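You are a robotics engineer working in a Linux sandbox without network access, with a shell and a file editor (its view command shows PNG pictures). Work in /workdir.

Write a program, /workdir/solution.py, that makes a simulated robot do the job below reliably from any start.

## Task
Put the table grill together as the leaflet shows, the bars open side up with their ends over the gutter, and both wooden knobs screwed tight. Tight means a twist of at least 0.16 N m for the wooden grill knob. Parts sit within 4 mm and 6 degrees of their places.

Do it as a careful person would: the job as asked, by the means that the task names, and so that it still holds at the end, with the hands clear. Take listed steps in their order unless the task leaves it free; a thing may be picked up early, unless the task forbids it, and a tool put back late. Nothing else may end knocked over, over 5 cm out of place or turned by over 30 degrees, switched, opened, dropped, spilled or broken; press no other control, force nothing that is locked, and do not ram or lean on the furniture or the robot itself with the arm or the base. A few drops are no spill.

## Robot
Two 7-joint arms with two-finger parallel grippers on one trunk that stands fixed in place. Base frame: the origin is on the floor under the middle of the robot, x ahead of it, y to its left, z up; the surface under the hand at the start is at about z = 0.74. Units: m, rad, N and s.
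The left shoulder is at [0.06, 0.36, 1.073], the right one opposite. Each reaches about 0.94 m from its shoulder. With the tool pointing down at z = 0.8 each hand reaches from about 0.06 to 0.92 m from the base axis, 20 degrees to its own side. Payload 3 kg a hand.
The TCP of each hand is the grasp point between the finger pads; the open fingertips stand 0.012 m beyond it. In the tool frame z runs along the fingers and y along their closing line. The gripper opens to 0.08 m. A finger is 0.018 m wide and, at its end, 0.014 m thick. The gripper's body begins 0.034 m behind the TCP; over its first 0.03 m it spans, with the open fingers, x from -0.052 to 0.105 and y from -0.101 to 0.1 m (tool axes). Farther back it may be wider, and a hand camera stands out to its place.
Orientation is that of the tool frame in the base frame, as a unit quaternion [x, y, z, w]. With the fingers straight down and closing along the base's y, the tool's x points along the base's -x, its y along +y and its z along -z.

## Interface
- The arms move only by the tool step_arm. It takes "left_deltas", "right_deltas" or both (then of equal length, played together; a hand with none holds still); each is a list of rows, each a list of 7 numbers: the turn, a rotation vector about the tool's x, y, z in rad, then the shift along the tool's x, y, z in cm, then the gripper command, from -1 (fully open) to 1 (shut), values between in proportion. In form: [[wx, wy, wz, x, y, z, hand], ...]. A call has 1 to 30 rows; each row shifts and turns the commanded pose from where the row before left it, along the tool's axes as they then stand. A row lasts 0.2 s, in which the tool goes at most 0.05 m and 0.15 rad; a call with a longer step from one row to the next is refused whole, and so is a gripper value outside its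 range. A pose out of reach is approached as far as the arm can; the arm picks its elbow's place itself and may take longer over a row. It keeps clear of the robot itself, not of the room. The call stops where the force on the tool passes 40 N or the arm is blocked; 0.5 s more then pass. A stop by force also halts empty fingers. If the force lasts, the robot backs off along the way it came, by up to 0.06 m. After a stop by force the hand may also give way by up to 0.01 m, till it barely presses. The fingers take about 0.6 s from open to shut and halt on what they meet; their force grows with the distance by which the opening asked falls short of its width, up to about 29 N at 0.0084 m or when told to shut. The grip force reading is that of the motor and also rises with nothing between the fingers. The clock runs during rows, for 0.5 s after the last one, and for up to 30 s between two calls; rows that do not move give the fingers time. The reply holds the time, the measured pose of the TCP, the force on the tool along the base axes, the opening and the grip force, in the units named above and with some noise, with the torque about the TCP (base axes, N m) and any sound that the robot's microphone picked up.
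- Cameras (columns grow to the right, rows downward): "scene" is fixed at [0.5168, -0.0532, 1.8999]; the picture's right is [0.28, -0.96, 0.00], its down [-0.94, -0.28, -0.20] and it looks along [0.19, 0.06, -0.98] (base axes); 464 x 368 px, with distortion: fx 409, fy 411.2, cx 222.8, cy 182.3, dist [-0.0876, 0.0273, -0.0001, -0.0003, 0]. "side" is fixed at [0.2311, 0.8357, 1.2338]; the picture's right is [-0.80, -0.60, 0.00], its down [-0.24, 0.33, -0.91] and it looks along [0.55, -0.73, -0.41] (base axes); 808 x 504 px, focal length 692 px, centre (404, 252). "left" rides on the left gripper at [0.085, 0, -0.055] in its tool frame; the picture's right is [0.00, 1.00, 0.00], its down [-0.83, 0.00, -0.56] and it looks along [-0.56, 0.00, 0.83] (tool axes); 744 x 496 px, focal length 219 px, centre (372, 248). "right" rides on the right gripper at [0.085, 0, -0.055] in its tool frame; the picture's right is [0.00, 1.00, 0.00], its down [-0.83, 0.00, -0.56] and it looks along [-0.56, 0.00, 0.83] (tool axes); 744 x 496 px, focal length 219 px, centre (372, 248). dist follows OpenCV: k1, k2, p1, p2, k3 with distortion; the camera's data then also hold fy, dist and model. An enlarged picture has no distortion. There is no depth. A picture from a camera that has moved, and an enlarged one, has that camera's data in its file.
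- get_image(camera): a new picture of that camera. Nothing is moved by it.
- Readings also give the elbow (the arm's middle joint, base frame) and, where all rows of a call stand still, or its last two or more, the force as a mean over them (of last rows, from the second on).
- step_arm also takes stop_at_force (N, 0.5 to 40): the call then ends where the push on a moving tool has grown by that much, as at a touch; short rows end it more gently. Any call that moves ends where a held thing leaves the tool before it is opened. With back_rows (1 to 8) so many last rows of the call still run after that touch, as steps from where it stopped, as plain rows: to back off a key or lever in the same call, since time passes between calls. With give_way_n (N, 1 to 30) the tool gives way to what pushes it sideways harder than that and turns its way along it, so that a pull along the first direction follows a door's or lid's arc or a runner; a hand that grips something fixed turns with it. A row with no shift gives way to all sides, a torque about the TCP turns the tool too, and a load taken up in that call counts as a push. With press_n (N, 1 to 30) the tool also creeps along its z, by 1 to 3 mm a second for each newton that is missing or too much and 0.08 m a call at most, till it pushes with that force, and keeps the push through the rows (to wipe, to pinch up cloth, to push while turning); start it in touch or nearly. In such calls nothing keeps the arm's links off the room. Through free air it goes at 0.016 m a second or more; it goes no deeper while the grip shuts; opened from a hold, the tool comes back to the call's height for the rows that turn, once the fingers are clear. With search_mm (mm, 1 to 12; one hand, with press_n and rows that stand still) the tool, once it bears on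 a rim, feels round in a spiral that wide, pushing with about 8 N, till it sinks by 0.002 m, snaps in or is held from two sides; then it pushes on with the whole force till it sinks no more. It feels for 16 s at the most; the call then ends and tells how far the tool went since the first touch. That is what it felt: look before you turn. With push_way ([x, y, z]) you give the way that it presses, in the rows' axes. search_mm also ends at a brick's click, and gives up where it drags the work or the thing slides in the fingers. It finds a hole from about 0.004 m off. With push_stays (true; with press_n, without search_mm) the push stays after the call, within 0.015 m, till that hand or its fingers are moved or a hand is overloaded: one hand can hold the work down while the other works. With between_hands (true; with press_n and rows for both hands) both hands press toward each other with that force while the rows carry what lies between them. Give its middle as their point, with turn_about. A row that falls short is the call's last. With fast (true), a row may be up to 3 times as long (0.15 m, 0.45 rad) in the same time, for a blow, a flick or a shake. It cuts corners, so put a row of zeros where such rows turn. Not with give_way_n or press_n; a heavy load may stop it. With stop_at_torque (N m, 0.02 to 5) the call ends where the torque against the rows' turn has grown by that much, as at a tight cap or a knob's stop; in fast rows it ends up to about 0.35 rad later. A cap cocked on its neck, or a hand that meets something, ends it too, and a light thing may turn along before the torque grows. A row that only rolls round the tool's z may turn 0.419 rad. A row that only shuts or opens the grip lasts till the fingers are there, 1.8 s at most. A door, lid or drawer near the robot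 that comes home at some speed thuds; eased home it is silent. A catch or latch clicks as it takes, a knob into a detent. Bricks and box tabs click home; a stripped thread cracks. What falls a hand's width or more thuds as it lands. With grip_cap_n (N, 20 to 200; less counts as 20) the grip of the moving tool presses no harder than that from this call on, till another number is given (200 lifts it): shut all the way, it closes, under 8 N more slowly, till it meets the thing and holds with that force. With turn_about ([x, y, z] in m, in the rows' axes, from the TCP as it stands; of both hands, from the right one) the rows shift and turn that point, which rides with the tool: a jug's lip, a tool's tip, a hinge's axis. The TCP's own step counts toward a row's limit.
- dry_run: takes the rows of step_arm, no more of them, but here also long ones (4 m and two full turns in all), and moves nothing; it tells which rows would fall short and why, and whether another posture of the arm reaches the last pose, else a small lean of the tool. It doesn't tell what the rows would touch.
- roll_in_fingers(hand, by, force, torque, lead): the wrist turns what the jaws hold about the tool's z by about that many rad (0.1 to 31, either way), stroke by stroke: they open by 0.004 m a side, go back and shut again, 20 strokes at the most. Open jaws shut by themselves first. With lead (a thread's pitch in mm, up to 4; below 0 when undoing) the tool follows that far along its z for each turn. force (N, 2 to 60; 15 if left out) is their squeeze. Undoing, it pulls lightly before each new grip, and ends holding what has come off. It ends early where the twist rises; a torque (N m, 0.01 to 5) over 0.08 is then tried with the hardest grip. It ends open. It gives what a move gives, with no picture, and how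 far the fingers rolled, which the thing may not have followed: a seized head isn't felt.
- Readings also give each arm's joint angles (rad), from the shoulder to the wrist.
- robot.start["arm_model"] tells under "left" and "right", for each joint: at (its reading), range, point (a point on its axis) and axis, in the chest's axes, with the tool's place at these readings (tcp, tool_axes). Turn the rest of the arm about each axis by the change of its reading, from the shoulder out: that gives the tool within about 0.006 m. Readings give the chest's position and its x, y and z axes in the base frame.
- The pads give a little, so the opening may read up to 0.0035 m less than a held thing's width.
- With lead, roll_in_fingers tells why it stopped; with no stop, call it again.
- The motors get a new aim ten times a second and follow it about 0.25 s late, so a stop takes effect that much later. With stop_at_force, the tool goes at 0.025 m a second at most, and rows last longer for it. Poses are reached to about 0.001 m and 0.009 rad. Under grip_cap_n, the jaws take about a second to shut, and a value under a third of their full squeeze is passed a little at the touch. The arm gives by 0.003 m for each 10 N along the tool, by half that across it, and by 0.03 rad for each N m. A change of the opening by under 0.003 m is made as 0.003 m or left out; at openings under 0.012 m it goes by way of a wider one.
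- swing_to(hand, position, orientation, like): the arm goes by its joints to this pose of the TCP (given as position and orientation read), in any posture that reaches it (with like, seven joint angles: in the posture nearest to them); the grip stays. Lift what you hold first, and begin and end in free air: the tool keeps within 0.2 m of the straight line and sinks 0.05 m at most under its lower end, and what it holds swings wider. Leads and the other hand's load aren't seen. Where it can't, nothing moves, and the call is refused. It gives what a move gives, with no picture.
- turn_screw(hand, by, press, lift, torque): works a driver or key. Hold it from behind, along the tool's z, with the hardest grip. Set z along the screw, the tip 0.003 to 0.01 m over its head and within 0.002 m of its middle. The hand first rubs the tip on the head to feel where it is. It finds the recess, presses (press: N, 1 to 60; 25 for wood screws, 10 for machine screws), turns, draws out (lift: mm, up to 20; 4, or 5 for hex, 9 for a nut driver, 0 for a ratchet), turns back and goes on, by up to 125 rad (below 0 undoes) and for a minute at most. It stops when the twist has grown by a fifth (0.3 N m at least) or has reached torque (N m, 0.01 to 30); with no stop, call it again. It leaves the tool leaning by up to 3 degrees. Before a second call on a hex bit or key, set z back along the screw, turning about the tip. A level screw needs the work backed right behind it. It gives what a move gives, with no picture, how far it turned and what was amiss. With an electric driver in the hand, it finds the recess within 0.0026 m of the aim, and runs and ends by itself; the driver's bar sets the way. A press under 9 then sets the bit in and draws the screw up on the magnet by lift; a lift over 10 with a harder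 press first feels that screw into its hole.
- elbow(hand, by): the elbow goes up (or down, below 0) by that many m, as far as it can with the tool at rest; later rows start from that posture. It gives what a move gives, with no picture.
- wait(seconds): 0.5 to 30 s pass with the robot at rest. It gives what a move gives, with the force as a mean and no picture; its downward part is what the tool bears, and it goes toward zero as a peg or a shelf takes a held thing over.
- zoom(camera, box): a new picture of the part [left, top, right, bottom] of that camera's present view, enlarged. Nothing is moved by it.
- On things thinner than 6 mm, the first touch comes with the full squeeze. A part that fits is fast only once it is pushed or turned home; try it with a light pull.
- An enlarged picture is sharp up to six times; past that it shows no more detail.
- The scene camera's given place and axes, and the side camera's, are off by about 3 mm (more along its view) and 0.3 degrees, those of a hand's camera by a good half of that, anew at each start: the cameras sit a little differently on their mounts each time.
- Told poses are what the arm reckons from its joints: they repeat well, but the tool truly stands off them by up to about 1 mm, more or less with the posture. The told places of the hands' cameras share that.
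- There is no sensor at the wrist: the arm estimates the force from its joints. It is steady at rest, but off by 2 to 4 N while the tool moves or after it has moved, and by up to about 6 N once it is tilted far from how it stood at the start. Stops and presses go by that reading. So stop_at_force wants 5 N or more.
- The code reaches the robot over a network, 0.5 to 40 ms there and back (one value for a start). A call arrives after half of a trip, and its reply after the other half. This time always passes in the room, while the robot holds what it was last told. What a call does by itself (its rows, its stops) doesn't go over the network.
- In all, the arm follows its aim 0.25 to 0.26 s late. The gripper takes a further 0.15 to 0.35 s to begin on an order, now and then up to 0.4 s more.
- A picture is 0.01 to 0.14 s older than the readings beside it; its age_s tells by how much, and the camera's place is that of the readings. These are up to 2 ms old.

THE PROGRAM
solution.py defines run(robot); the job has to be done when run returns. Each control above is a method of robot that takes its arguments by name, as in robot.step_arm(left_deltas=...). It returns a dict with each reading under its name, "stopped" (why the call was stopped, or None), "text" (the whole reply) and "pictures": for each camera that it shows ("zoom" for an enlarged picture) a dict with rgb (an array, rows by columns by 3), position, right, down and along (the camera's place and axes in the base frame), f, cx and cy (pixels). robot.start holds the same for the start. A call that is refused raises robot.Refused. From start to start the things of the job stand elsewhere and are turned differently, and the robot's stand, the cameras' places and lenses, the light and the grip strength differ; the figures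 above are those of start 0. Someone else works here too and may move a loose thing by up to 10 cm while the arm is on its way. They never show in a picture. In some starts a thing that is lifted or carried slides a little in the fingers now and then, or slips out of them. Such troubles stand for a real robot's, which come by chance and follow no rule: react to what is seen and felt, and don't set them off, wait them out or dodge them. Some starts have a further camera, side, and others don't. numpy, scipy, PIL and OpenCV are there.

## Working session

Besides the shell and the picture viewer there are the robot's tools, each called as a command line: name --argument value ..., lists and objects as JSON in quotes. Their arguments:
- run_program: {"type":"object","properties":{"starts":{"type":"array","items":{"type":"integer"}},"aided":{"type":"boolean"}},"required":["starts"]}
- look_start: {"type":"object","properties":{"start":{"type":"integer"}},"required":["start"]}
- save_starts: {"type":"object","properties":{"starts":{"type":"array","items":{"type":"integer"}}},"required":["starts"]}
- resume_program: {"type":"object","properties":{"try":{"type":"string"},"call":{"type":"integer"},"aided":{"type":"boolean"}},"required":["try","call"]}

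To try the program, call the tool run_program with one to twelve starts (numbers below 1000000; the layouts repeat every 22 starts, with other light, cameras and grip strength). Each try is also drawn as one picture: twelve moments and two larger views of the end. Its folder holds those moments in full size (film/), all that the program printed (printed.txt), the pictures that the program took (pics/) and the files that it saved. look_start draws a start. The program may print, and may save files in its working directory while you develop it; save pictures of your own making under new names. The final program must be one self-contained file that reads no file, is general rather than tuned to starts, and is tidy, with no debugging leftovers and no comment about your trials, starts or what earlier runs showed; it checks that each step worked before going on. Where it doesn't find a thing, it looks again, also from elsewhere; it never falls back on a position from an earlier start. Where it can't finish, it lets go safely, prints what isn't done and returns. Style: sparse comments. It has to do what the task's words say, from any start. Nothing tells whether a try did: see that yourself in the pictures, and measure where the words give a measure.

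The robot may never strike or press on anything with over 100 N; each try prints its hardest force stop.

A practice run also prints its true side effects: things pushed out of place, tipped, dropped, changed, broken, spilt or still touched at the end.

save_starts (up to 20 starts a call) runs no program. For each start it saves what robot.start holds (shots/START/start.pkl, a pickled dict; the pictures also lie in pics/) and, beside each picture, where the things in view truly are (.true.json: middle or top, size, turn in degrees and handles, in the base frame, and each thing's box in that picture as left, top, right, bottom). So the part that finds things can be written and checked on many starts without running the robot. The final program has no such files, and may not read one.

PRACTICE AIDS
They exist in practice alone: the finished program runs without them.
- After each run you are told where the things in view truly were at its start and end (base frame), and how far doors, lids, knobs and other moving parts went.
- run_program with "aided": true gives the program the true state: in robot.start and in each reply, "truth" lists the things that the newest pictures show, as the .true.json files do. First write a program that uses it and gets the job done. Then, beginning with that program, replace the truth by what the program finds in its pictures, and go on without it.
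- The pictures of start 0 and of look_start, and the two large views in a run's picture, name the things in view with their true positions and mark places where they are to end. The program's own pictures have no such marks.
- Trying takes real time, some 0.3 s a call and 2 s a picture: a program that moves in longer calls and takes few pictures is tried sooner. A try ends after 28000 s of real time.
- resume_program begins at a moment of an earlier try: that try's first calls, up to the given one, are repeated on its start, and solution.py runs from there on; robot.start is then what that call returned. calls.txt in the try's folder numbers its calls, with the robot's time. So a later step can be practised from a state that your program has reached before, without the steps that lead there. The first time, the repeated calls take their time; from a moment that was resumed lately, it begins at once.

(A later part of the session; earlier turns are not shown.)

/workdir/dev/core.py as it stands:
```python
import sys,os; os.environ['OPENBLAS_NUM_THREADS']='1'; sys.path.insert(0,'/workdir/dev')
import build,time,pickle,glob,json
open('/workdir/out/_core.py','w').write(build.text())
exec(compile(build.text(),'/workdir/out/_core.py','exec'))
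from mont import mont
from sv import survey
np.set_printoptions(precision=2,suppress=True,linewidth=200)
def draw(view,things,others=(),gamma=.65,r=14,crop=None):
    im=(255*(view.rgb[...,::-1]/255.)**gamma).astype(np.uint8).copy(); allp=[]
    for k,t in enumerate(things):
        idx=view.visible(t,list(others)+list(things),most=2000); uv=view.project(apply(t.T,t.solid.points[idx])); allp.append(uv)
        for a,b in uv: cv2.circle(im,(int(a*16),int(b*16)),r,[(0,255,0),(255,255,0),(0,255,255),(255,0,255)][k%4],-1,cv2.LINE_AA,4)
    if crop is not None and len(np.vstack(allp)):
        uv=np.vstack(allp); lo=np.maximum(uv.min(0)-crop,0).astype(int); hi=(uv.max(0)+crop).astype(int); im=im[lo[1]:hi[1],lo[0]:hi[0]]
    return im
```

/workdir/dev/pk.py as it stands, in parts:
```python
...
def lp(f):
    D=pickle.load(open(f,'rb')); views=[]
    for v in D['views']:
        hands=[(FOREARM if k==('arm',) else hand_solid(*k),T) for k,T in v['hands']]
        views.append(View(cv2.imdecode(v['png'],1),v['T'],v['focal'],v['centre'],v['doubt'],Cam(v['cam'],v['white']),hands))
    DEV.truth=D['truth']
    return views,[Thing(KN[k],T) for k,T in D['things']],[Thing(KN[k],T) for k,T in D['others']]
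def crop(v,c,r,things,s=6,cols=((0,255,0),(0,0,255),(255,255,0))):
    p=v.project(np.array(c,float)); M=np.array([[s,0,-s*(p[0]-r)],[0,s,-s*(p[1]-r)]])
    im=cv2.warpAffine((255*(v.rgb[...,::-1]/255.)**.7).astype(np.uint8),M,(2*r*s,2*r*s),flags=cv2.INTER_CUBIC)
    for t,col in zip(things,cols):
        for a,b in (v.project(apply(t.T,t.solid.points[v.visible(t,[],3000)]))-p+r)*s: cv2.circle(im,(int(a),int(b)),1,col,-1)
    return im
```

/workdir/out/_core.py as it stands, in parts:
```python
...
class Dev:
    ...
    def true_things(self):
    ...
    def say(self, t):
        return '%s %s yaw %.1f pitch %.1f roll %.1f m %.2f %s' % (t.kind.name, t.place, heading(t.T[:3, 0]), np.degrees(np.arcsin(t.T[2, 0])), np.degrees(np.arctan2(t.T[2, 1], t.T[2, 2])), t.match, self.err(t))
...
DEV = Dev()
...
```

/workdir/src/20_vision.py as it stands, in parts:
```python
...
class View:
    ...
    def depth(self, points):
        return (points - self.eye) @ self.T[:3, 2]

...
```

```bash
cd /workdir; cat dev/pk.py; ls runs/048_start174 | head -80; cat src/05_dev.py; cat src/10_shapes.py
```

```text
from core import *
KN={k.name:k for k in [BODY]+PARTS}
class Cam:
    def __init__(s,name,white): s.name=name; s.fix=np.eye(4); s.white=white
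def lp(f):
    D=pickle.load(open(f,'rb')); views=[]
    for v in D['views']:
        hands=[(FOREARM if k==('arm',) else hand_solid(*k),T) for k,T in v['hands']]
        views.append(View(cv2.imdecode(v['png'],1),v['T'],v['focal'],v['centre'],v['doubt'],Cam(v['cam'],v['white']),hands))
    DEV.truth=D['truth']
    return views,[Thing(KN[k],T) for k,T in D['things']],[Thing(KN[k],T) for k,T in D['others']]
def crop(v,c,r,things,s=6,cols=((0,255,0),(0,0,255),(255,255,0))):
    p=v.project(np.array(c,float)); M=np.array([[s,0,-s*(p[0]-r)],[0,s,-s*(p[1]-r)]])
    im=cv2.warpAffine((255*(v.rgb[...,::-1]/255.)**.7).astype(np.uint8),M,(2*r*s,2*r*s),flags=cv2.INTER_CUBIC)
    for t,col in zip(things,cols):
        for a,b in (v.project(apply(t.T,t.solid.points[v.visible(t,[],3000)]))-p+r)*s: cv2.circle(im,(int(a),int(b)),1,col,-1)
    return im
calls.txt
d052_survey.jpg
d052_survey.pkl
d059_pick.jpg
d059_pick.pkl
d068_held.jpg
d068_held.pkl
d073_held.jpg
d073_held.pkl
d078_left.jpg
d078_left.pkl
d083_pick.jpg
d083_pick.pkl
d092_held.jpg
d092_held.pkl
d096_held.jpg
d096_held.pkl
d101_held.jpg
d101_held.pkl
d106_left.jpg
d106_left.pkl
film
film.png
log.txt
pics
printed.txt
room.png
solution.py


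import time, pickle
np.set_printoptions(precision=1, suppress=True, linewidth=200)
class Dev:
    torques = []; truth = None; count = 0; guesses = []; t0 = time.process_time(); w0 = time.time(); quiet = False; now = 0; calls = 0
    def log(self, *a):
        if not self.quiet:
            print('[%d %.0fs]' % (self.calls, self.now), *map(self.fmt, a), file=open('log.txt', 'a'))
    def fmt(self, x):
        if isinstance(x, (float, np.floating)) or isinstance(x, np.ndarray) and x.ndim == 0: return '%.2f' % x
        if isinstance(x, (list, tuple)): return '(' + ' '.join(map(self.fmt, x)) + ')'
        return str(x)
    def called(self, rig, control, arguments, reply):
        self.calls += 1
        self.now = reply.get('time_s', self.now)
        if reply.get('truth'):
            self.truth = reply['truth']
        extra = [l for l in reply['text'].split('\n') if l.strip() and not l.startswith(('left', 'right', 'chest', 'time', 'truth', 'stops so far'))]
        if control not in ('zoom', 'dry_run') and (extra or reply.get('stopped')):
            self.log('   !', control, (reply.get('stopped') or '').split(';')[0], '|', ' / '.join(e for e in extra if not e.startswith('stopped'))[:400])
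    stress = 0; dropped = set()
    def drop(self, job, arm):
        key = len(job.undone)
        if key not in self.dropped and np.random.rand() < self.stress:
            self.dropped.add(key)
            job.rig.move({arm: [raised(arm.T, np.random.uniform(0, 15))]}, 15)
            job.rig.grip({arm: max(arm.width + 4, 12)}); job.rig.grip({arm: 0})
            raise Trouble('DROP ' + arm.load.kind.name)
    late = 0
    def drop_late(self, job, arm, goal):
        key = len(job.undone)
        if key not in self.dropped and arm.load.kind is not KNOB and np.random.rand() < self.late:
            self.dropped.add(key)
            s = np.random.uniform(.2, 1)
            path = arm.line(job.aloft(arm, arm.T), job.aloft(arm, goal))
            job.travel(arm, path[int(s * (len(path) - 1))])
            job.rig.grip({arm: max(arm.width + 4, 12)}); job.rig.grip({arm: 0})
            raise Trouble('DROP %s at %s' % (arm.load.kind.name, arm.load.place))
    def guess(self, g):
        self.guesses.append(g)
    def true_things(self):
        KN = {'body': BODY, 'brick': BRICK, 'bearer': BEARER, 'gutter': GUTTER, 'bar': BAR, 'knob': KNOB}
        out = []
        for t in self.truth or []:
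            k = KN.get(t['name'].split()[-1])
            if not k: continue
            c = np.array(t['centre']) * 1000; y = t['yaw']
            if k is BODY: T = shift(c[0], c[1], 740) @ turn('z', y) @ shift(y=17.5)
            elif k is KNOB: T = shift(*c) @ (turn('z', y + 180) @ turn('y', 90 - t['tilt']) if t['tilt'] > 45 else turn('y', -90))
            else: T = shift(*c) @ turn('z', y + (90 if k in (BAR, BRICK) else 0))
            out.append(Thing(k, T))
        return out
    def err(self, t):
        c = [u for u in self.true_things() if u.kind is t.kind]
        if not c: return ''
        u = min(c, key=lambda u: norm(u.place - t.place)); d = t.T[:3, 0] @ u.T[:3, 0]
        return 'err%s %.0f' % (t.place - u.place, np.degrees(np.arccos(np.clip(d if t.kind in (BODY, KNOB) else abs(d), -1, 1))))
    def off(self, t):
        c = [norm(u.place - t.place) for u in self.true_things() if u.kind is t.kind]
        return bool(c) and min(c) > 4
    def say(self, t):
        return '%s %s yaw %.1f pitch %.1f roll %.1f m %.2f %s' % (t.kind.name, t.place, heading(t.T[:3, 0]), np.degrees(np.arcsin(t.T[2, 0])), np.degrees(np.arctan2(t.T[2, 1], t.T[2, 2])), t.match, self.err(t))
    def draw(self, view, things, others=()):
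        im = (255 * (view.rgb[..., ::-1] / 255.) ** .65).astype(np.uint8).copy()
        for k, t in enumerate(things):
            idx = view.visible(t, list(others) + list(things), most=1200)
            for a, b in view.project(apply(t.T, t.solid.points[idx])):
                cv2.circle(im, (int(a * 16), int(b * 16)), 12, [(0, 255, 0), (255, 255, 0), (0, 255, 255), (255, 0, 255)][k % 4], -1, cv2.LINE_AA, 4)
        return im
    def show(self, tag, views, things, others=()):
        if self.quiet: return
        t = time.process_time()
        ims = [self.draw(v, things, others) for v in views]
        ims = [cv2.resize(i, None, fx=496 / i.shape[0], fy=496 / i.shape[0]) for i in ims]
        name = '%03d_%s' % (self.calls, tag)
        cv2.imwrite('d' + name + '.jpg', np.hstack(ims), [1, 85])
        pickle.dump(dict(views=[dict(png=cv2.imencode('.png', v.rgb)[1], T=v.T, focal=v.focal, centre=v.centre, doubt=v.doubt, cam=v.camera.name, white=v.camera.white,
                                     hands=[(('arm',) if s is FOREARM else s.key, T) for s, T in v.hands]) for v in views],
                         things=[(t.kind.name, t.T) for t in things], others=[(t.kind.name, t.T) for t in others if t not in things], truth=self.truth), open('d' + name + '.pkl', 'wb'))
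DEV = Dev()


# ---------------------------------------------------------------- shapes

def box(x, y, z):
    return np.array(list(itertools.product(x, y, z)), float)


def prism(axis, span, outline):
    return np.array([np.insert(np.array(p, float), axis, s) for s in span for p in outline])


def lathe(profile, x=0, y=0, sides=16):
    angles = np.arange(sides) * 2 * np.pi / sides
    return np.array([[x + r * np.cos(a), y + r * np.sin(a), z] for r, z in profile for a in angles])


class Solid:
    """A union of convex pieces, with points sampled along its edges."""

    def __init__(self, pieces, step=4, crease=0.9):
        self.corners = np.vstack(pieces)
        self.radius = norm(self.corners, axis=1).max()
        self.low, self.high = self.corners.min(0), self.corners.max(0)
        self.hull = ConvexHull(self.corners).equations
        planes, edges, facets = [], [], []
        for piece in pieces:
            hull = ConvexHull(piece)
            faces = hull.equations
            planes.append(faces[np.unique(faces.round(4), axis=0, return_index=True)[1]])
            facets += zip(piece[hull.simplices], faces[:, :3])
            for face, k in itertools.product(range(len(faces)), range(3)):
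                other = hull.neighbors[face, k]
                if other > face and faces[face, :3] @ faces[other, :3] < 0.9999:
                    a, b = piece[np.delete(hull.simplices[face], k)]
                    count = int(np.ceil(norm(b - a) / step))
                    edges += [[a + (b - a) * (i + .5) / count, unit(b - a), faces[face, :3], faces[other, :3]]
                              for i in range(count)]
        self.planes = np.vstack(planes).astype(np.float32)
        self.first = np.cumsum([0] + [len(p) for p in planes[:-1]])
        points, tangents, left, right = np.array(edges).transpose(1, 0, 2)
        smooth = (left * right).sum(1) > crease
        # An edge that is buried, or lies flat in the union's surface, is no edge.
        covered = sum(self.distance(points + .25 * (np.cos(a) * left + np.sin(a) * np.cross(tangents, left))) < 0
                      for a in (np.arange(24) + .5) * np.pi / 12)
        keep = ((covered != 12) | smooth) & (covered < 24)
        self.points, self.tangents, self.left, self.right, self.smooth = (
            a[keep] for a in (points, tangents, left, right, smooth))
        self.glances = {}
        triangles, normals = (np.array(a) for a in zip(*facets))
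        area = norm(np.cross(triangles[:, 1] - triangles[:, 0], triangles[:, 2] - triangles[:, 0]), axis=1)
        chosen = RANDOM.choice(len(area), 1000, p=area / area.sum())
        spots = np.einsum('ij,ijk->ik', RANDOM.dirichlet((1.5, 1.5, 1.5), len(chosen)), triangles[chosen])
        outside = self.distance(spots + .2 * normals[chosen]) > 0
        self.spots, self.normals = spots[outside], normals[chosen][outside]

    def distance(self, points):
        heights = points.astype(np.float32) @ self.planes[:, :3].T + self.planes[:, 3]
        return np.maximum.reduceat(heights, self.first, axis=1).min(1)

    def nearest(self, points, most):
        points = points[((points > self.low - most) & (points < self.high + most)).all(1)]
        return min(most, self.distance(points).min()) if len(points) else most

    def hides(self, eye, points, margin=-0.15):
        start = self.planes[:, :3] @ eye.astype(np.float32) + self.planes[:, 3] - np.float32(margin)
        rate = (points - eye).astype(np.float32) @ self.planes[:, :3].T
        cross = -start / np.where(rate == 0, np.float32(1e-9), rate)
        enter = np.maximum.reduceat(np.where(rate < 0, cross, 0), self.first, axis=1)
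        leave = np.minimum.reduceat(np.where(rate >= 0, cross, 1), self.first, axis=1)
        return (np.maximum(enter, 0) < np.minimum(leave, 1)).any(1)

    def outline(self, eye, stride=1):
        sight = eye - self.points
        left, right = (sight * self.left).sum(1) > 0, (sight * self.right).sum(1) > 0
        index = np.flatnonzero(np.where(self.smooth, left != right, left | right))[::stride]
        return index[~self.hides(eye, self.points[index])]

    def top(self, T, count):
        """Points on the faces that look upward in the pose T."""
        return self.spots[self.normals @ T[2, :3] > .6][:count]

    def glance(self, eye, count):
        """A few edge points seen from roughly that side, as many across the long axis as along it."""
        key = tuple(np.round(unit(eye) * 7).astype(int))
        if key not in self.glances:
            self.glances[key] = self.outline(unit(np.array(key, float)) * 700, 1 + len(self.points) // 900)
        index = self.glances[key]
        lengthwise = abs(self.tangents[index, 0]) > .95
        groups = [g for g in (index[lengthwise], index[~lengthwise]) if len(g)]
        return np.concatenate([g[np.linspace(0, len(g) - 1, count // len(groups)).astype(int)] for g in groups])


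STUD_U, STUD_TOP, EAR_TOP = 173, 78, 62


def body_pieces():
    """Origin on the table under the middle of the box, x along it, the gutter's brackets toward -y."""
    pieces = [box((-143, 143), (-88, 88), (16, 20))]
    for side in (-1, 1):
        half = [box((140, 143), (-88, 88), (20, 82)),
                box((143, 192), (-20, 20), (59, EAR_TOP)),
                lathe([(4, EAR_TOP), (4, STUD_TOP - 1), (3, STUD_TOP)], STUD_U),
                box((100, 137), (-123, -88), (42, 46)),
                box((134, 137), (-121, -88), (46, 59)),
                prism(0, (100, 137), [(-119, 46), (-123, 46), (-123, 59), (-122, 59), (-119, 52)])]
        for edge, floor in ((-1, 56), (1, 62)):
            half.append(lathe([(11, 0), (11, 16)], 128, 73 * edge))
            half.append(box((129, 140), (72 * edge - 6.5, 72 * edge + 6.5), (floor - 5.5, floor)))
            for cheek in (-1, 1):
                profile = [(2.5, floor), (6.5, floor), (6.5, 82), (5, 82), (2.5, 75)]
                half.append(prism(0, (129, 140), [(72 * edge + cheek * v, z) for v, z in profile]))
        for pocket, cheek in itertools.product((31.5, 94.5), (-1, 1)):
            profile = [(24, 20), (29, 20), (29, 27), (26, 27)]
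            half.append(prism(1, (-45, 45), [(pocket + cheek * u, z) for u, z in profile]))
        pieces += [piece * (side, 1, 1) for piece in half]
        pieces.append(box((-140, 140), (85 * side, 88 * side), (20, 70)))
        profile = [(56.8, 20), (61.3, 20), (61.3, 27), (58.7, 27)]
        pieces.append(prism(0, (-125, 125), [(side * v, z) for v, z in profile]))
    return pieces


def bearer_pieces():
    notches = (np.arange(6) - 2.5) * 42
    starts = [[(-139, -15), (-139, 15)]] + [[(x, -15), (x, 5), (x + 12.8, 15)] for x in notches]
    ends = [[(x, -15), (x, 5), (x - 12.8, 15)] for x in notches] + [[(139, -15), (139, 15)]]
    return [prism(1, (-2, 2), a + b) for a, b in zip(starts, ends)]


def gutter_pieces():
    outer, inner = ([(-y, z) for y, z in half[::-1]] + half
                    for half in ([(12.5, -11), (14.5, -9), (14.5, 11)], [(12.1, -10), (13.5, -8.6), (13.5, 11)]))
    return ([prism(0, (-132, 132), outer[k:k + 2] + inner[k:k + 2]) for k in range(5)]
            + [prism(0, (129 * side, 132 * side), inner) for side in (-1, 1)])


def bar_pieces():
    flank = [(0, -8.65), (12, .95), (10.5, 1.6), (0, -6.15)]
    wall = [(12, .95), (10.5, 1.6), (10.5, 8.65), (12, 8.65)]
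    return [prism(0, (-98, 98), [(side * y, z) for y, z in part]) for side in (-1, 1) for part in (flank, wall)]


def knob_pieces():
    """The axis is x, from the bored neck to the head."""
    profiles = ([(12, -26), (12, -8)], [(12, -8), (16, -.5), (16, 21.5), (11, 26)], [(4.5, -26.3), (4.5, -26)])
    return [lathe(profile, sides=24)[:, [2, 0, 1]] for profile in profiles]


@functools.lru_cache(None)
def hand_solid(opening, camera=True):
    pieces = [prism(1, (-101, 101), [(-20, -34), (20, -34), (31, -55), (31, -105), (-31, -105), (-31, -55)]),
              box((-52, -30), (-17, 17), (-90, -38)),
              lathe([(46, -105), (46, -260)], sides=8)]
    if camera:
        pieces.append(prism(1, (-16, 16), [(72, -52), (95, -43), (114, -68), (96, -90), (72, -90)]))
        pieces.append(box((30, 80), (-10, 10), (-100, -70)))
    for side in (-1, 1):
        face = opening / 2
        pieces.append(box((-9, 9), (face * side, (face + 14) * side), (-7, 12)))
        flare = [(3, -7), (15, -7), (27, -25), (27, -34), (10, -34)]
        pieces.append(prism(0, (-10, 10), [((face + y) * side, z) for y, z in flare]))
    solid = Solid(pieces, step=7); solid.key = (opening, camera); return solid  # DEV
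    return Solid(pieces, step=7)


@functools.lru_cache(None)
def jaw_space(opening):
    return Solid([box((-9, 9), (-opening / 2, opening / 2), (-7, 12))], step=7)


FOREARM = Solid([lathe([(60, -60), (60, 430)], sides=8)], step=40)


class FingerPads:
    """The edges of the open finger pads that the hand's own camera sees."""
    radius = 55

    def __init__(self):
        x, root, tip = 8.74, -6.23, 8.82
        lines = [((x, 41, tip), (x, 53, tip)), ((x, 49.43, -5), (x, 49.43, 8)), ((x, 54.24, -3), (x, 54.24, 8)),
                 ((x, 41, root), (x, 48, root)), ((-x, 41, root), (-x, 48, root)), ((8, 48.47, root), (-8, 48.47, root))]
        lines += [((s * 8, 40, root), (s * 4, 40, root)) for s in (-1, 1)]
        lines += [((s * x, 40, -6), (s * x, 40, -1)) for s in (-1, 1)]
        lines = np.array(lines)
        lines = np.r_[lines, lines * (1, -1, 1)]
        self.points = np.vstack([np.linspace(a, b, 8) for a, b in lines])
        self.tangents = np.repeat(unit(lines[:, 1] - lines[:, 0]), 8, axis=0)
        self.solid = self

    def outline(self, eye, stride=1):
        return np.arange(len(self.points))


class Kind:
    """twins: turns that leave it the same; rests: ways it can lie, the usual first; tint: see likeness();
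    merit: how well a picture has to match for the thing to be taken as there."""

    def __init__(self, name, solid, count, twins, rests, tint, merit):
        self.name, self.solid, self.count, self.twins, self.tint, self.merit = name, solid, count, twins, tint, merit
        self.rests = [shift(z=-apply(R, solid.corners)[:, 2].min()) @ R for R in rests]


LEVEL = np.eye(4)
END_FOR_END = [LEVEL, turn('z', 180)]
TABLE_TINT, STEEL_TINT = (0, 0, .035), (.09, -.01, .05)
BODY = Kind('body', Solid(body_pieces(), 6), 1, [LEVEL], [LEVEL], (.065, .045, .05), .3)
BRICK = Kind('brick', Solid([box((-55, 55), (-22.5, 22.5), (-12.5, 12.5))], 3), 4,
             END_FOR_END + [turn('x', 180), turn('y', 180)],
             [LEVEL, turn('x', 90)], (.56, -.28, .09), .5)
BEARER = Kind('bearer', Solid(bearer_pieces(), 3), 2, END_FOR_END, [LEVEL, turn('x', 90)], (.11, -.03, .06), .5)
GUTTER = Kind('gutter', Solid(gutter_pieces(), 3), 1, END_FOR_END,
              [LEVEL, turn('x', 90), turn('x', 180)], STEEL_TINT, .4)
BAR = Kind('bar', Solid(bar_pieces(), 3), 6, END_FOR_END, [turn('x', a) for a in (0, 60, 100, 180)], STEEL_TINT, .48)
KNOB = Kind('knob', Solid(knob_pieces(), 2.5, crease=.6), 2, [turn('x', a) for a in range(0, 360, 15)],
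            [LEVEL, turn('y', -90), turn('y', 90)], (.41, -.3, .075), .46)
PARTS, STEEL = [BRICK, BEARER, GUTTER, BAR, KNOB], [BEARER, GUTTER, BAR]
OUTLINE = BODY.solid.points[::20]
```

```bash
cd /workdir; cat src/50_plan.py
```

```text
# ---------------------------------------------------------------- grasps and plans

class Grasp:
    """The tool's pose in a part's frame, what the jaws span there, and how much it is to be avoided.

    gaps are the ways to come down on the part: the room left beside it for the one finger and the other.
    Shutting may turn the part, into the grasp that this one becomes or, where that is open, by an unknown roll.
    """

    def __init__(self, T, width, cost, gaps):
        self.T, self.width, self.cost, self.gaps = T, width, cost, gaps
        self.wide = width + 2 * max(map(min, gaps))
        self.release = max(12, width + 4)
        self.becomes, self.rolls, self.leeway = self, False, 0


AWKWARD = 25
SNUG = [(1.5, 1.5), (2.5, 2.5), (4, 4), (7, 7)]
LOPSIDED = SNUG + [pair[::way] for pair in ((1.5, 2.5), (1.5, 4.5), (2.5, 32.5)) for way in (1, -1)]


def grasps(kind, width, tip, cost=0, pitches=(0, 6, 12, 20, 28), side=LEVEL, gaps=SNUG):
    """Grasps from above with the fingertips at that point, once the part is turned by side."""
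    found = []
    for flip, pitch, sign in itertools.product((0, 180), pitches, (-1, 1)):
        T = inv(side) @ tool_down(np.add(tip, (0, 0, pitch / 12)), flip, sign * pitch) @ shift(z=-12)
        if not any(np.allclose(twin @ T, grasp.T) for twin in kind.twins for grasp in found):
            found.append(Grasp(T, width, cost + pitch / 12, gaps))
    return found


def pinches(kind, width, y, z, openings):
    """Grasps on an upright sheet of a long part: at its middle or, at need, off it."""
    gaps = [((opening - width) / 2,) * 2 for opening in openings]
    return grasps(kind, width, (0, y, z), gaps=gaps) + [
        grasp for x in (-42, 42) for grasp in grasps(kind, width, (x, y, z), 4, (0, 15), gaps=gaps)]


def righting(kind, width, y, z):
    """Pinches on the sheet of a part that leans over, which set it upright as they shut."""
    found = []
    for side in (turn('x', 25), turn('x', 45)):
        sheet = apply(side, box([0], (y - width / 2, y + width / 2), (z, kind.solid.high[2])))[:, 1]
        tip = np.array([0, sheet.mean(), bottom(kind.solid, side) + z - kind.solid.low[2]])
        for grasp in grasps(kind, np.ptp(sheet), tip, 2, (0, 12, 24), side, [(3, 3)]):
            grasp.becomes = Grasp(shift(*(0, y, z) - tip) @ side @ grasp.T, width, 0, [(3, 3)])
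            grasp.becomes.leeway = 1.5
            found.append(grasp)
    return found


def across(kind, rolls, offsets):
    """Grasps over the whole width of a part that has rolled over, for passing it to the other hand."""
    found = []
    for side, x in itertools.product((turn('x', roll) for roll in rolls), offsets):
        corners = apply(side, kind.solid.corners)
        low, high = corners.min(0), corners.max(0)
        tip = x, (low[1] + high[1]) / 2, max(low[2] + .5, high[2] - 18)
        found += grasps(kind, high[1] - low[1], tip, 4 + abs(x) / 40, (0, 20), side)
    for grasp in found:
        grasp.rolls, grasp.leeway = True, 5
    return found


def squaring(roll, depth):
    """Grasps on the top of a brick that has rolled so far; as they shut, the jaws turn it onto a face."""
    side, square = turn('x', roll), turn('x', 90 * (roll > 40))
    points, found = apply(side, BRICK.solid.points), []
    top = points[:, 2].max()
    span = points[points[:, 2] > top - depth - 1, 1]
    _, half_width, half_height = apply(square, BRICK.solid.corners).max(0)
    for x in (0, -38, 38):
        tip = x, (span.min() + span.max()) / 2, top - depth
        for grasp in grasps(BRICK, np.ptp(span), tip, 4 + (abs(x) + 60 - 3 * depth) / 40, (0, 20), side):
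            held = inv(square) @ shift(0, -tip[1], top - half_height) @ side @ grasp.T
            grasp.becomes = Grasp(held, 2 * half_width, 0, SNUG)
            grasp.becomes.rolls, grasp.becomes.leeway = True, 6
            found.append(grasp)
    return found


AXIAL = grasps(KNOB, 32, (0, 0, 2), 0, (0,), turn('y', -90))[0]
GRASPS = {
    BODY: [grasp for sign in (-1, 1) for side, tips in ((LEVEL, box(range(-105, 106, 35), [86.5], [53])),
                                                        (turn('z', 90), box((-42, 42), [141.5], [66])))
           for tip in tips for grasp in grasps(BODY, 3, tip * (1, sign, 1), 0, (0, 12, 24), side, [(8.5, 8.5)])]
    + [grasp for u in (-162, 162) for grasp in grasps(BODY, 40, (u, 0, 51), 2, (0, 12))],
    BRICK: [grasp for z, cost in ((-2.5, 0), (2, .5), (4.5, 2))
            for grasp in grasps(BRICK, 45, (0, 0, z), cost, gaps=LOPSIDED)]
    + grasps(BRICK, 45, (36, 0, -2.5), 15, (0, 14, 28), gaps=LOPSIDED),
    BEARER: pinches(BEARER, 4, 0, 2.5, (12, 18)),
    GUTTER: pinches(GUTTER, 2.4, 13.5, -2, (8, 12)),
    BAR: pinches(BAR, 2, 10.9, 1.6, (8,)),
    # A lying knob taken aslant from its head's side can be stood on its stud by the same hand.
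    KNOB: ([Grasp(tool_down((12, 0, 2), 0, -pitch), 32, cost, SNUG) for pitch, cost in ((45, 0), (40, .3), (35, .6))]
           + grasps(KNOB, 24, (-17, 0, -12), 0, (0, 15)) + grasps(KNOB, 32, (11, 0, -12), 0, (0, 15))
           + grasps(KNOB, 52, (0, 0, -10), 2, (0,), turn('z', 90)) + [AXIAL]
           + grasps(KNOB, 24, (0, 0, 8), 1, (0, 30), turn('y', 90))),
}
RESCUES = {
    BRICK: squaring(25, 26) + squaring(50, 23) + squaring(60, 20) + squaring(85, 18) + squaring(85, 12)
    + [grasp for yaw, width in ((0, 45), (90, 25))
       for grasp in grasps(BRICK, width, (0, 0, 31), 4, (0, 20), turn('z', yaw) @ turn('y', 90))],
    BEARER: righting(BEARER, 4, 0, 2.5) + across(BEARER, (70, 90, 110), (0, -42, 42)),
    GUTTER: righting(GUTTER, 2.4, 13.5, -2) + across(GUTTER, (70, 90, 110, 180), (0, -25, 25)),
    BAR: righting(BAR, 2, 10.9, 1.6) + across(BAR, range(60, 181, 20), (0, -35, 35)),
}


class Slot:
    """A part's place in the body's frame."""

    def __init__(self, kind, T):
        self.kind, self.T = kind, T
        # Where a wall is too near for the fingers, a brick is set on one edge and let go leaning.
        leans = (0, 5, -5, 8, -8, 11, -11) if kind is BRICK else (0,)
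        edges = [shift(0, -22.5 * np.sign(lean), -12.5) for lean in leans]
        self.releases = [T @ edge @ turn('x', lean) @ inv(edge) for lean, edge in zip(leans, edges)]

        walls = box((.35 * T[0, 3], .83 * T[0, 3]) if kind is KNOB else (-145, 145), (-90, 90), (20, 82))
        self.surroundings = np.r_[apply(T, kind.solid.corners), apply(raised(T, 40), kind.solid.corners), walls]
        self.slack = 11 if kind is KNOB else 4.5
        self.hops = [(0, 0)] + [(size * u, size * v) for size in (1, 1.8) for u, v in ((1, 0), (-1, 0), (0, 1), (0, -1))]

    def nearest(self, thing, body):
        """Of the part's like poses in this place, the one nearest to the thing's."""
        return min((self.T @ twin for twin in self.kind.twins), key=lambda T: gap(body.T @ T, thing.T)[1])

    def miss(self, thing, body):
        """How far, and by what angle, the thing is off this place."""
        between = inv(body.T @ self.nearest(thing, body)) @ thing.T
        if self.kind is KNOB:
            return norm(between[:3, 3]), np.degrees(np.arccos(min(1, between[0, 0])))
        step = step_between(LEVEL, between)
        # A bar's roll shows poorly, and its notches leave it none.
        return norm(step[:3]), np.degrees(norm(step[3:] * (.5 if self.kind is BAR else 1, 1, 1)))

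    def offside(self, thing, body):
        """How far the ends of a part that is still held are from where they can drop into place."""
        ends = box((thing.solid.low[0], thing.solid.high[0]), [0], [0])
        off = apply(thing.T, ends) - apply(body.T @ self.nearest(thing, body), ends)
        return max(norm(off[:, :2], axis=1).max() - 1.5 - 2 * (self.kind is BRICK), off[:, 2].max() - self.slack,
                   np.ptp(off[:, 2]) - 3 if self.kind is not KNOB else 0)

    def holds(self, thing, body):
        """Whether the part sits here; a knob need only be on its stud."""
        far, angle = self.miss(thing, body)
        return far < 12 and angle < 12 if self.kind is KNOB else far < 3.3 and angle < 4.8


STEPS = [
    [Slot(BRICK, shift(u, 0, 32.5) @ turn('z', 90)) for u in (-94.5, 94.5)],
    [Slot(BRICK, shift(u, 0, 32.5) @ turn('z', 90)) for u in (-31.5, 31.5)],
    [Slot(BEARER, shift(0, v, z)) for v, z in ((72, 77), (-72, 71))],
    [Slot(GUTTER, shift(0, -103.5, 57))],
    [Slot(BAR, shift(u, -6.4, 87.4) @ turn('z', 90) @ turn('y', -2.4)) for u in range(-105, 106, 42)],
    [Slot(KNOB, shift(u, 0, EAR_TOP + 26) @ turn('y', -90)) for u in (-STUD_U, STUD_U)],
]


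def hand_room(T, opening, things, floor):
    """The clearance of the hand, and of the space that its jaws shut on, from the things, the floor and the table's back."""
    solid = hand_solid(opening)
    corners = apply(T, solid.corners)
    heights = corners[:, 2] - np.where(solid.corners[:, 2] > -10, floor - 1.5, TABLE + 18)
    back = TABLE_BACK + 10 + .4 * (corners[:, 2] - TABLE) - corners[:, 0]
    room = clearance(solid, T, things, min(6, heights.min(), back.min()))
    return clearance(jaw_space(opening), T, things, room) if room > -.3 and opening > 20 else room


def tightness(room):
    return np.inf if room < -.3 else 3 / max(room, .7) - .5 + 4 * max(0, .7 - room)


def first(items):
    return items[0]


def pose_cost(arm, T):
    return arm.strain(T) + 6 * abs(T[2, 1]) if T[2, 2] < -.54 else np.inf


def take_cost(arm, thing, grasp, things, room, slack=0):
    """The cost of taking a thing so, and the tool's pose and opening to do it with."""
    best, base = (np.inf, None, None), pose_cost(arm, thing.T @ grasp.T) + grasp.cost
    if base < np.inf:
        others = [other for other in things if other is not thing]
        floor = bottom(thing.solid, thing.T)
        for a, b in grasp.gaps[::-1]:
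            T, opening = thing.T @ grasp.T @ shift(y=(a - b) / 2), grasp.width + a + b
            cost = base + abs(a - b) / 40 + room.overhang(T) / (8 if thing.kind is BRICK else 80)
            cost += AWKWARD * room.obstructs(T, opening)
            if cost + tightness(min(a, b) + .5) < best[0]:
                cost += tightness(min(hand_room(T, opening, others, floor) + slack, min(a, b) + .5))
                best = min(best, (cost, T, opening), key=first)
    return best


def give_cost(arm, slot, body, grasp, things, near=None):
    """The cost of leaving a part in that slot, and the tool's pose for it; one that is like near is preferred."""
    best = np.inf, None
    tools = [body.T @ release @ twin @ grasp.T for release in slot.releases for twin in slot.kind.twins]
    costs = [pose_cost(arm, T) + (0 if near is None else gap(near, T)[1] / 8) for T in tools]
    for cost, T in sorted(zip(costs, tools), key=first):
        for drop in (0, 1.5, 3):
            if cost + drop / 2 < best[0]:
                room = hand_room(raised(T, drop), grasp.release - 2, things, TABLE)
                best = min(best, (cost + drop / 2 + tightness(room), raised(T, drop)), key=first)
    return best


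def meeting(tools, ceiling, body):
    """The cost and pose of a part in free air in which each arm reaches its tool pose in the part's frame."""
    left, right = (tools[arm][:3, 2] for arm in sorted(tools, key=lambda arm: -arm.side))
    level = pose(axes=Rotation.align_vectors([0, 1, 0], right - left)[0].as_matrix())
    options = []
    for yaw, lean, roll in itertools.product((0, -25, 25), (0, -25, 25), range(0, 360, 30)):
        R = turn('z', yaw) @ turn('x', lean) @ turn('y', roll) @ level
        if max((R @ T)[2, 2] for T in tools.values()) < .2:
            low = min(bottom(hand_solid(50), R @ T) for T in tools.values())
            for place in ((660, 250), (660, -250), (640, 180), (640, -180), (660, 0)):
                M = shift(*place, ceiling + 20 - low) @ R
                cost = sum(max(arm.strain(M @ T), arm.strain(M @ T @ shift(z=-70))) for arm, T in tools.items())
                over = (abs(apply(inv(body.T), M[:3, 3])[:2]) < (200, 140)).all()
                options.append((cost + (M[2, 3] - TABLE) / 80 + over, M))
    return min(options + [(np.inf, None)], key=first)


class Route:
    """How a part gets into a slot: straight, or passed from hand to hand where its grasp won't do."""

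    def __init__(self, job, slot):
        self.job, self.slot, self.kind, self.known = job, slot, slot.kind, {}

    def onward(self, arm, held, passes):
        """The cost from that hold on, and the other hand's (twin, grasp) if the part has to be passed."""
        if (arm, held, passes) not in self.known:
            if passes == 0:
                step = give_cost(arm, self.slot, self.job.body, held, self.job.things)[0], None
            else:
                step = self.onward(arm, held, 0)
                step = step if step[0] < np.inf else self.passing(arm, held, passes)
            self.known[arm, held, passes] = step
        return self.known[arm, held, passes]

    def passing(self, arm, held, passes):
        other, options = self.job.rig.other(arm), []
        for grasp in GRASPS[self.kind]:
            cost = self.onward(other, grasp, passes - 1)[0] + grasp.cost + 5
            for twin in self.kind.twins[::6 if self.kind is KNOB else 1]:
                T = twin @ grasp.T
                if cost < np.inf and T[:3, 2] @ held.T[:3, 2] < .4:
                    room = clearance(hand_solid(grasp.wide), T, [Hand(held.wide, held.T)], 12)
                    options.append((cost + tightness(room / 2 - 2) - .5 * T[:3, 2] @ held.T[:3, 2], twin, grasp))
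        for cost, twin, grasp in sorted(options, key=first)[:4]:
            if cost < np.inf:
                cost += meeting({arm: held.T, other: twin @ grasp.T}, self.job.ceiling, self.job.body)[0]
            if cost < np.inf:
                return cost, (twin, grasp)
        return np.inf, None

    def takes(self, things):
        """Each way to take one of the things: (cost, arm, thing, twin, grasp)."""
        job = self.job
        for thing, arm in itertools.product(things, job.rig.arms):
            way, lying = norm(thing.place - job.body.place) / 300, thing.T
            others = [other for other in job.things if other is not thing]
            usable = list(itertools.product(self.kind.twins, GRASPS[self.kind]))
            if thing.lean > 14:
                usable += [(twin, grasp) for twin, grasp in itertools.product(self.kind.twins, RESCUES[self.kind])
                           if abs((lying @ twin @ grasp.T)[2, 1]) < .27]
            for twin, grasp in usable:
                cost = take_cost(arm, Thing(self.kind, lying @ twin), grasp, others, job.room)[0]
                if cost < np.inf:
                    yield cost + way + job.misgiving(thing, lying @ twin @ grasp.T), arm, thing, twin, grasp

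    def best_take(self, things):
        takes, best = sorted(self.takes(things), key=first), (np.inf, None)
        for passes in range(3):
            for cost, arm, thing, twin, grasp in takes:
                if cost + 5 * passes < best[0]:
                    cost += self.onward(arm, grasp.becomes, passes)[0]
                    best = min(best, (cost, (arm, thing, twin, grasp)), key=first)
            if best[0] < AWKWARD:
                break
        return best

    def best_shove(self, things, limit):
        """A short slide that makes one of the things cheaper to take than limit: (arm, tool pose, shift)."""
        job, best, things = self.job, (limit, None), things * (self.kind is not BEARER)
        for length, thing, angle in itertools.product((15, 35, 65, 100, 135), things, range(0, 360, 45)):
            if length > 65 and best[0] < np.inf:
                break
            lying, others = thing.T, [other for other in job.things if other is not thing]
            move = length * turn('z', heading(lying[:3, 0]) + angle)[:3, 0]
            way = [shift(*share * move) @ lying for share in (0, .25, .5, .75, 1)]
            rooms = [clearance(thing.solid, T, others, 3) for T in way]
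            if bottom(thing.solid, lying) < TABLE + 4:
                rooms = [min(room, job.room.around(apply(T, thing.solid.spots)).min()) for room, T in zip(rooms, way)]
            if min(rooms) > rooms[0] - 1 and way[-1][0, 3] > min(lying[0, 3], job.room.front + 55):
                thing.T = way[-1]
                cost, thing.T = self.best_take([thing])[0] + 1 + length / 12, lying
                if cost < best[0]:
                    strain, arm, T = fingertip_on(job.rig.arms, thing, move, others, job.room)
                    best = min(best, (cost + strain / 10, (arm, T, move)), key=first)
        DEV.log('shove', limit, best[0], best[1] and (best[1][0].name, best[1][1][:3].T.ravel(), best[1][2]))  # DEV
        return best[1]

    def best_retreat(self, knob):
        """A take of a knob and a shift that brings it well back from its board's edge: (arm, twin, grasp, shift)."""
        job, lying = self.job, knob.T
        others = [other for other in job.things if other is not knob]

        def risk(move):
            midway, end = (clearance(knob.solid, shift(*share * move) @ lying, others, 30) for share in (.5, 1))
            margins = np.array([job.room.brink(knob, move) - 18, end - 16, 2 * midway - 6])
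            return np.exp(-margins / 7).sum() + norm(move) / 80

        takes = sorted(self.takes([knob]), key=first)
        for move in sorted(grid((-70, -70), (70, 70), 10, 0), key=risk)[:8]:
            for cost, arm, _, twin, grasp in takes:
                there = take_cost(arm, Thing(KNOB, shift(*move) @ lying @ twin), grasp, others, job.room)[0]
                if there < cost + 1 and move.any():
                    return arm, twin, grasp, move


def fingertip_on(arms, thing, move, others, room):
    """The cost, arm and tool pose for pressing on a thing, at its middle if that is in reach, to slide it by move."""
    points = apply(thing.T, np.r_[thing.solid.points, thing.solid.spots])
    top = points[norm(points[:, :2] - thing.place[:2], axis=1) < 15, 2].max()
    points, options = points[points[:, 2] > top - 1], []
    for arm, share in itertools.product(arms, (0, .5, .8)):
        near = points[np.argmin(norm(points - arm.shoulder, axis=1))]
        spot = (*thing.place[:2] + share * (near - thing.place)[:2], top)
        for yaw, pitch in itertools.product(range(0, 360, 30), (0, -15, 15, -30, 30, -40, 40, -50, 50)):
            T = tool_down(spot, yaw, pitch) @ shift(-9 * np.sign(pitch), 0, -12)
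            ends = T, shift(*move) @ T
            cost = 30 * share + abs(pitch) / 12 + max(pose_cost(arm, end) + room.overhang(end) / 8 for end in ends)
            if cost < np.inf:
                cost += tightness(min(hand_room(end, 2, others, TABLE) for end in ends))
            options.append((cost, arm, T))
    return min(options, key=first)


def resting_place(arm, things, room, shunned):
    """The tool's pose for setting its load down: where it was taken, or else on the nearest free spot."""
    load, spots = arm.load, grid((580, -560), (860, 560), 20, TABLE)
    spots = spots[room.around(spots) > 20]
    spots = spots[np.argsort(norm(spots - load.place, axis=1))]
    hanging = pose(axes=(tool_down((0, 0, 0)) @ arm.in_hand)[:3, :3])
    lies = [[rest @ twin for twin in load.kind.twins[::2]] for rest in load.kind.rests[:2]]
    lies.append([raised(hanging, -bottom(load.solid, hanging))])
    for choosy in (True, False):
        places = (shift(*spot) @ turn('z', yaw) @ lie
                  for alike in lies for spot, yaw, lie in itertools.product(spots, range(0, 360, 30), alike))
        for P in itertools.chain([load.origin], places):
            T, back = P @ inv(arm.in_hand), P is load.origin
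            if pose_cost(arm, T) > (6 if choosy else AWKWARD) or any(norm(T[:3, 3] - place) < 80 for place in shunned):
                continue
            bare = room.around(apply(P, load.solid.spots[:100])).min() > 8 and (room.admits(T) or not choosy)
            if ((back or bare) and clearance(load.solid, P, things, 25) > (-1.5 if back else 24 if choosy else 6)
                    and hand_room(T, arm.grasp.release, things, bottom(load.solid, P)) > -.3):
                return T
    raise Trouble(f'there is nowhere to put the {load.kind.name} down')


def footing(places, yaw, room, parts):
    """For the body at each of those places: how far its feet are from any edge, and it from any part."""
    axes = turn('z', yaw)[:3, :3]
    feet = room.around(places[:, None] + box((-128, 128), (-73, 73), [0]) @ axes.T).min(1) - 11
    points = np.vstack([apply(part.T, part.solid.points[::12]) for part in parts] + [np.zeros(3)])
    local = abs((points[None] - places[:, None]) @ axes)[..., :2]
    sizes = np.where(points[:, 2:] > TABLE + 42, (192, 123), (143, 88))
    return np.minimum(feet, (local - sizes).max(2).min(1))


def station(arms, body, room, parts):
    """The pose of the body in which the hands reach all its places and it hinders the taking of no part."""
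    left, right = arms
    points = np.vstack([apply(part.T, part.solid.points[::12]) for part in parts] + [np.zeros(3)])
    holds = {part: [T for twin in part.kind.twins for grasp in GRASPS[part.kind]
                    for T in [part.T @ twin @ grasp.T] if T[2, 2] < -.96][::2] for part in parts}

    def spare(arm, T, point, yaw=0, pitch=0):
        return arm.posture(tool_down(apply(T, np.array(point)), yaw, pitch))[0]

    def awkwardness(T):
        reach = [spare(left, T, (u, 0, 100), 0, 6) for u in (-110, 110)]
        reach += [max(spare(arm, T, (u, 0, 110)) for arm in arms) for u in (-STUD_U, STUD_U)]
        if any(part.kind in (BRICK, BEARER, GUTTER) for part in parts):
            reach += [spare(right, T, (0, v, 90), 90, pitch) for v, pitch in ((72, 0), (-72, 0), (-118, 12))]
            reach += [spare(right, T, (u, 0, 45), 0, 6) for u in (-110, 110)]
        stand = footing(T[None, :3, 3], heading(T[:3, 0]), room, parts)[0]
        ears = (abs(apply(inv(T), points)[:, :2]) - (192, 20)).max(1).min()
        way, angle = gap(body.T, T)
        return (np.exp((16 - min(reach)) / 8) + np.exp((16 - stand) / 8) + np.exp((12 - ears) / 8)
                + way / 400 + angle / 150 + 1.5 * (T is not body.T))

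    def hindrance(part, T):
        rooms = []
        for hold in holds[part]:
            rooms.append(clearance(hand_solid(30), hold, [Thing(BODY, T)], 10))
            if rooms[-1] == 10:
                break
        return min(4, np.exp((6 - max(rooms + [0])) / 3))

    poses = [shift(x, y, body.place[2]) @ turn('z', yaw)
             for x in range(610, 711, 10) for y in range(-160, 121, 10) for yaw in (-90, 90)
             if abs(wrap(yaw - heading(body.T[:3, 0]))) < 110]
    best = np.inf, body.T
    for cost, T in sorted(((awkwardness(T), T) for T in poses + [body.T]), key=first):
        if cost < best[0]:
            cost += sum(hindrance(part, T) - hindrance(part, shift(z=-1000)) for part in parts)
            best = min(best, (cost, T), key=first)
    return best[1]


def body_way(body, goal, room, parts):
    """Poses that slide the body to the goal, in each as near to it as there is room for."""
    yaw, angle = heading(body.T[:3, 0]), wrap(heading(goal[:3, 0]) - heading(body.T[:3, 0]))
    way, places = [body.T], grid((600, -200), (820, 200), 6, body.place[2])
    for turned in np.arange(0, angle, np.copysign(15, angle))[:-1]:
        stand = np.minimum(*(footing(places, yaw + turned + a, room, parts) for a in (0, np.copysign(10, angle))))
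        cost = np.exp((16 - stand) / 6) + norm(places - goal[:3, 3], axis=1) / 40
        way.append(shift(*places[np.argmin(cost + norm(places - way[-1][:3, 3], axis=1) / 100)]) @ turn('z', yaw + turned))
    return way + [goal]


def sampled(way, length, angle):
    """Poses along the way, at most that far apart, with its corners rounded and its ends eased."""
    steps = []
    for A, B in zip(way, way[1:]):
        count = int(np.divide(gap(A, B), (length, angle)).max()) + 1
        steps += [step_between(A, B) / count] * count
    window = np.hanning(int(12 / angle) + 3)[1:-1]
    steps = np.transpose([np.convolve(column, window / window.sum()) for column in np.transpose(steps)])
    return list(itertools.accumulate(steps, nudged, initial=way[0]))[1:]


def wall_grips(arms, way, things, misgiving):
    """A grasp on the body's walls for each hand, with which both can follow the way."""
    poses, options = way[:1] + sampled(way, 80, 30), []
    for arm in arms:
        options.append([])
        for grasp in GRASPS[BODY]:
            strains = [arm.strain(T @ grasp.T) for T in poses]
            rolls = [arm.posture(T @ grasp.T)[2] for T in poses]
            if max(strains) < np.inf and abs(np.diff(rolls)).max() < 90:
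                cost = max(strains) + grasp.cost + tightness(hand_room(way[0] @ grasp.T, grasp.wide, things, TABLE))
                options[-1].append((cost + misgiving(way[0] @ grasp.T), grasp))
    pairs = []
    for (a, left), (b, right) in itertools.product(*options):
        apart = norm(left.T[:3, 3] - right.T[:3, 3])
        abreast = min((T @ left.T)[1, 3] - (T @ right.T)[1, 3] for T in poses)
        offset = norm(left.T[:2, 3] + right.T[:2, 3]) / 2
        if apart > 150 and abreast > 60 and a + b < np.inf:
            pairs.append((a + b + offset / 60 + 150 / abreast, left, right))
    for _, left, right in sorted(pairs, key=first):
        if clearance(hand_solid(20), left.T, [Hand(20, right.T)], 40) > 35:
            return dict(zip(arms, (left, right)))
    return {}


class Hand:
    def __init__(self, opening, T):
        self.solid, self.T = hand_solid(opening), T
```

```bash
cd /workdir/dev; python3 - <<'E'
from pk import *
V,T,O=lp('../runs/048_start174/d052_survey.pkl')
tr=DEV.true_things()
for t in DEV.truth: print(t['name'],np.array(t['centre'])*1000,t.get('yaw'),t.get('tilt'))
for t in T: print(DEV.say(t))
ims=[]
for v in V:
    c=np.array([640,-60,800.])
    r=int(170*v.focal/v.depth(c)); r=min(r,300)
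    im=crop(v,c,r,[],s=2)
    ims.append(cv2.resize(im,(600,600)))
print(len(ims))
while len(ims)%3: ims.append(ims[0]*0)
cv2.imwrite('../out/a.jpg',np.vstack([np.hstack(ims[i:i+3]) for i in range(0,len(ims),3)]))
E
```

```text
table grill body [624. -50. 781.] -90.0 0
grill bar [795. 380. 766.] -90.0 0
grill bar [795. 342. 766.] -90.0 0
grill bar [568. 315. 748.] 4.0 0
grill bar [667. -60. 820.] -66.0 66
grill bar [795. 228. 766.] -90.0 0
grill bar [795. 190. 766.] -90.0 0
notched bearer [713. -50. 817.] 90.0 0
notched bearer [569. -49. 811.] 90.0 0
grease gutter [538. -49. 797.] -90.0 0
fire brick [ 641. -146.  772.] -90.0 0
fire brick [642. -83. 772.] -90.0 0
fire brick [642.  46. 772.] -90.0 0
fire brick [641. -19. 772.] -90.0 0
wooden grill knob [653. 306. 767.] -120.0 90
wooden grill knob [646. 184. 767.] -84.0 90
body [640.8  -50.18 740.17] yaw -90.1 pitch 0.0 roll 0.0 m 0.00 err[-0.7  -0.18  0.17] 0
brick [640.89  44.32 772.67] yaw -0.1 pitch 0.0 roll 0.0 m 0.00 err[-1.11 -1.68  0.67] 0
brick [ 640.71 -144.68  772.67] yaw -0.1 pitch 0.0 roll 0.0 m 0.00 err[-0.29  1.32  0.67] 0
brick [640.83 -18.68 772.67] yaw -0.1 pitch 0.0 roll 0.0 m 0.00 err[-0.17  0.32  0.67] 0
brick [640.77 -81.68 772.67] yaw -0.1 pitch 0.0 roll 0.0 m 0.00 err[-1.23  1.32  0.67] 0
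bearer [712.8  -50.25 817.17] yaw -90.1 pitch 0.0 roll 0.0 m 0.00 err[-0.2  -0.25  0.17] 0
bearer [568.8  -50.12 811.17] yaw -90.1 pitch 0.0 roll 0.0 m 0.00 err[-0.2  -1.12  0.17] 0
gutter [537.3  -50.09 797.17] yaw -90.1 pitch 0.0 roll 0.0 m 0.00 err[-0.7  -1.09  0.17] 0
knob [653.06 305.78 766.81] yaw 149.8 pitch 0.7 roll -0.0 m 0.00 err[ 0.06 -0.22 -0.19] 90
knob [645.96 184.34 767.57] yaw -174.7 pitch 0.2 roll -0.0 m 0.00 err[-0.04  0.34  0.57] 89
bar [795.17 380.38 764.57] yaw 179.9 pitch -0.1 roll -0.6 m 0.00 err[ 0.17  0.38 -1.43] 0
bar [566.97 315.22 748.1 ] yaw 94.6 pitch -0.2 roll 2.9 m 0.00 err[-1.03  0.22  0.1 ] 1
bar [794.68 228.12 767.86] yaw 179.8 pitch 1.0 roll -4.6 m 0.00 err[-0.32  0.12  1.86] 1
bar [795.01 342.07 766.07] yaw 179.9 pitch -0.2 roll 4.5 m 0.00 err[0.01 0.07 0.07] 0
bar [794.76 190.02 767.59] yaw 179.9 pitch 0.6 roll -2.2 m 0.00 err[-0.24  0.02  1.59] 1
5
```

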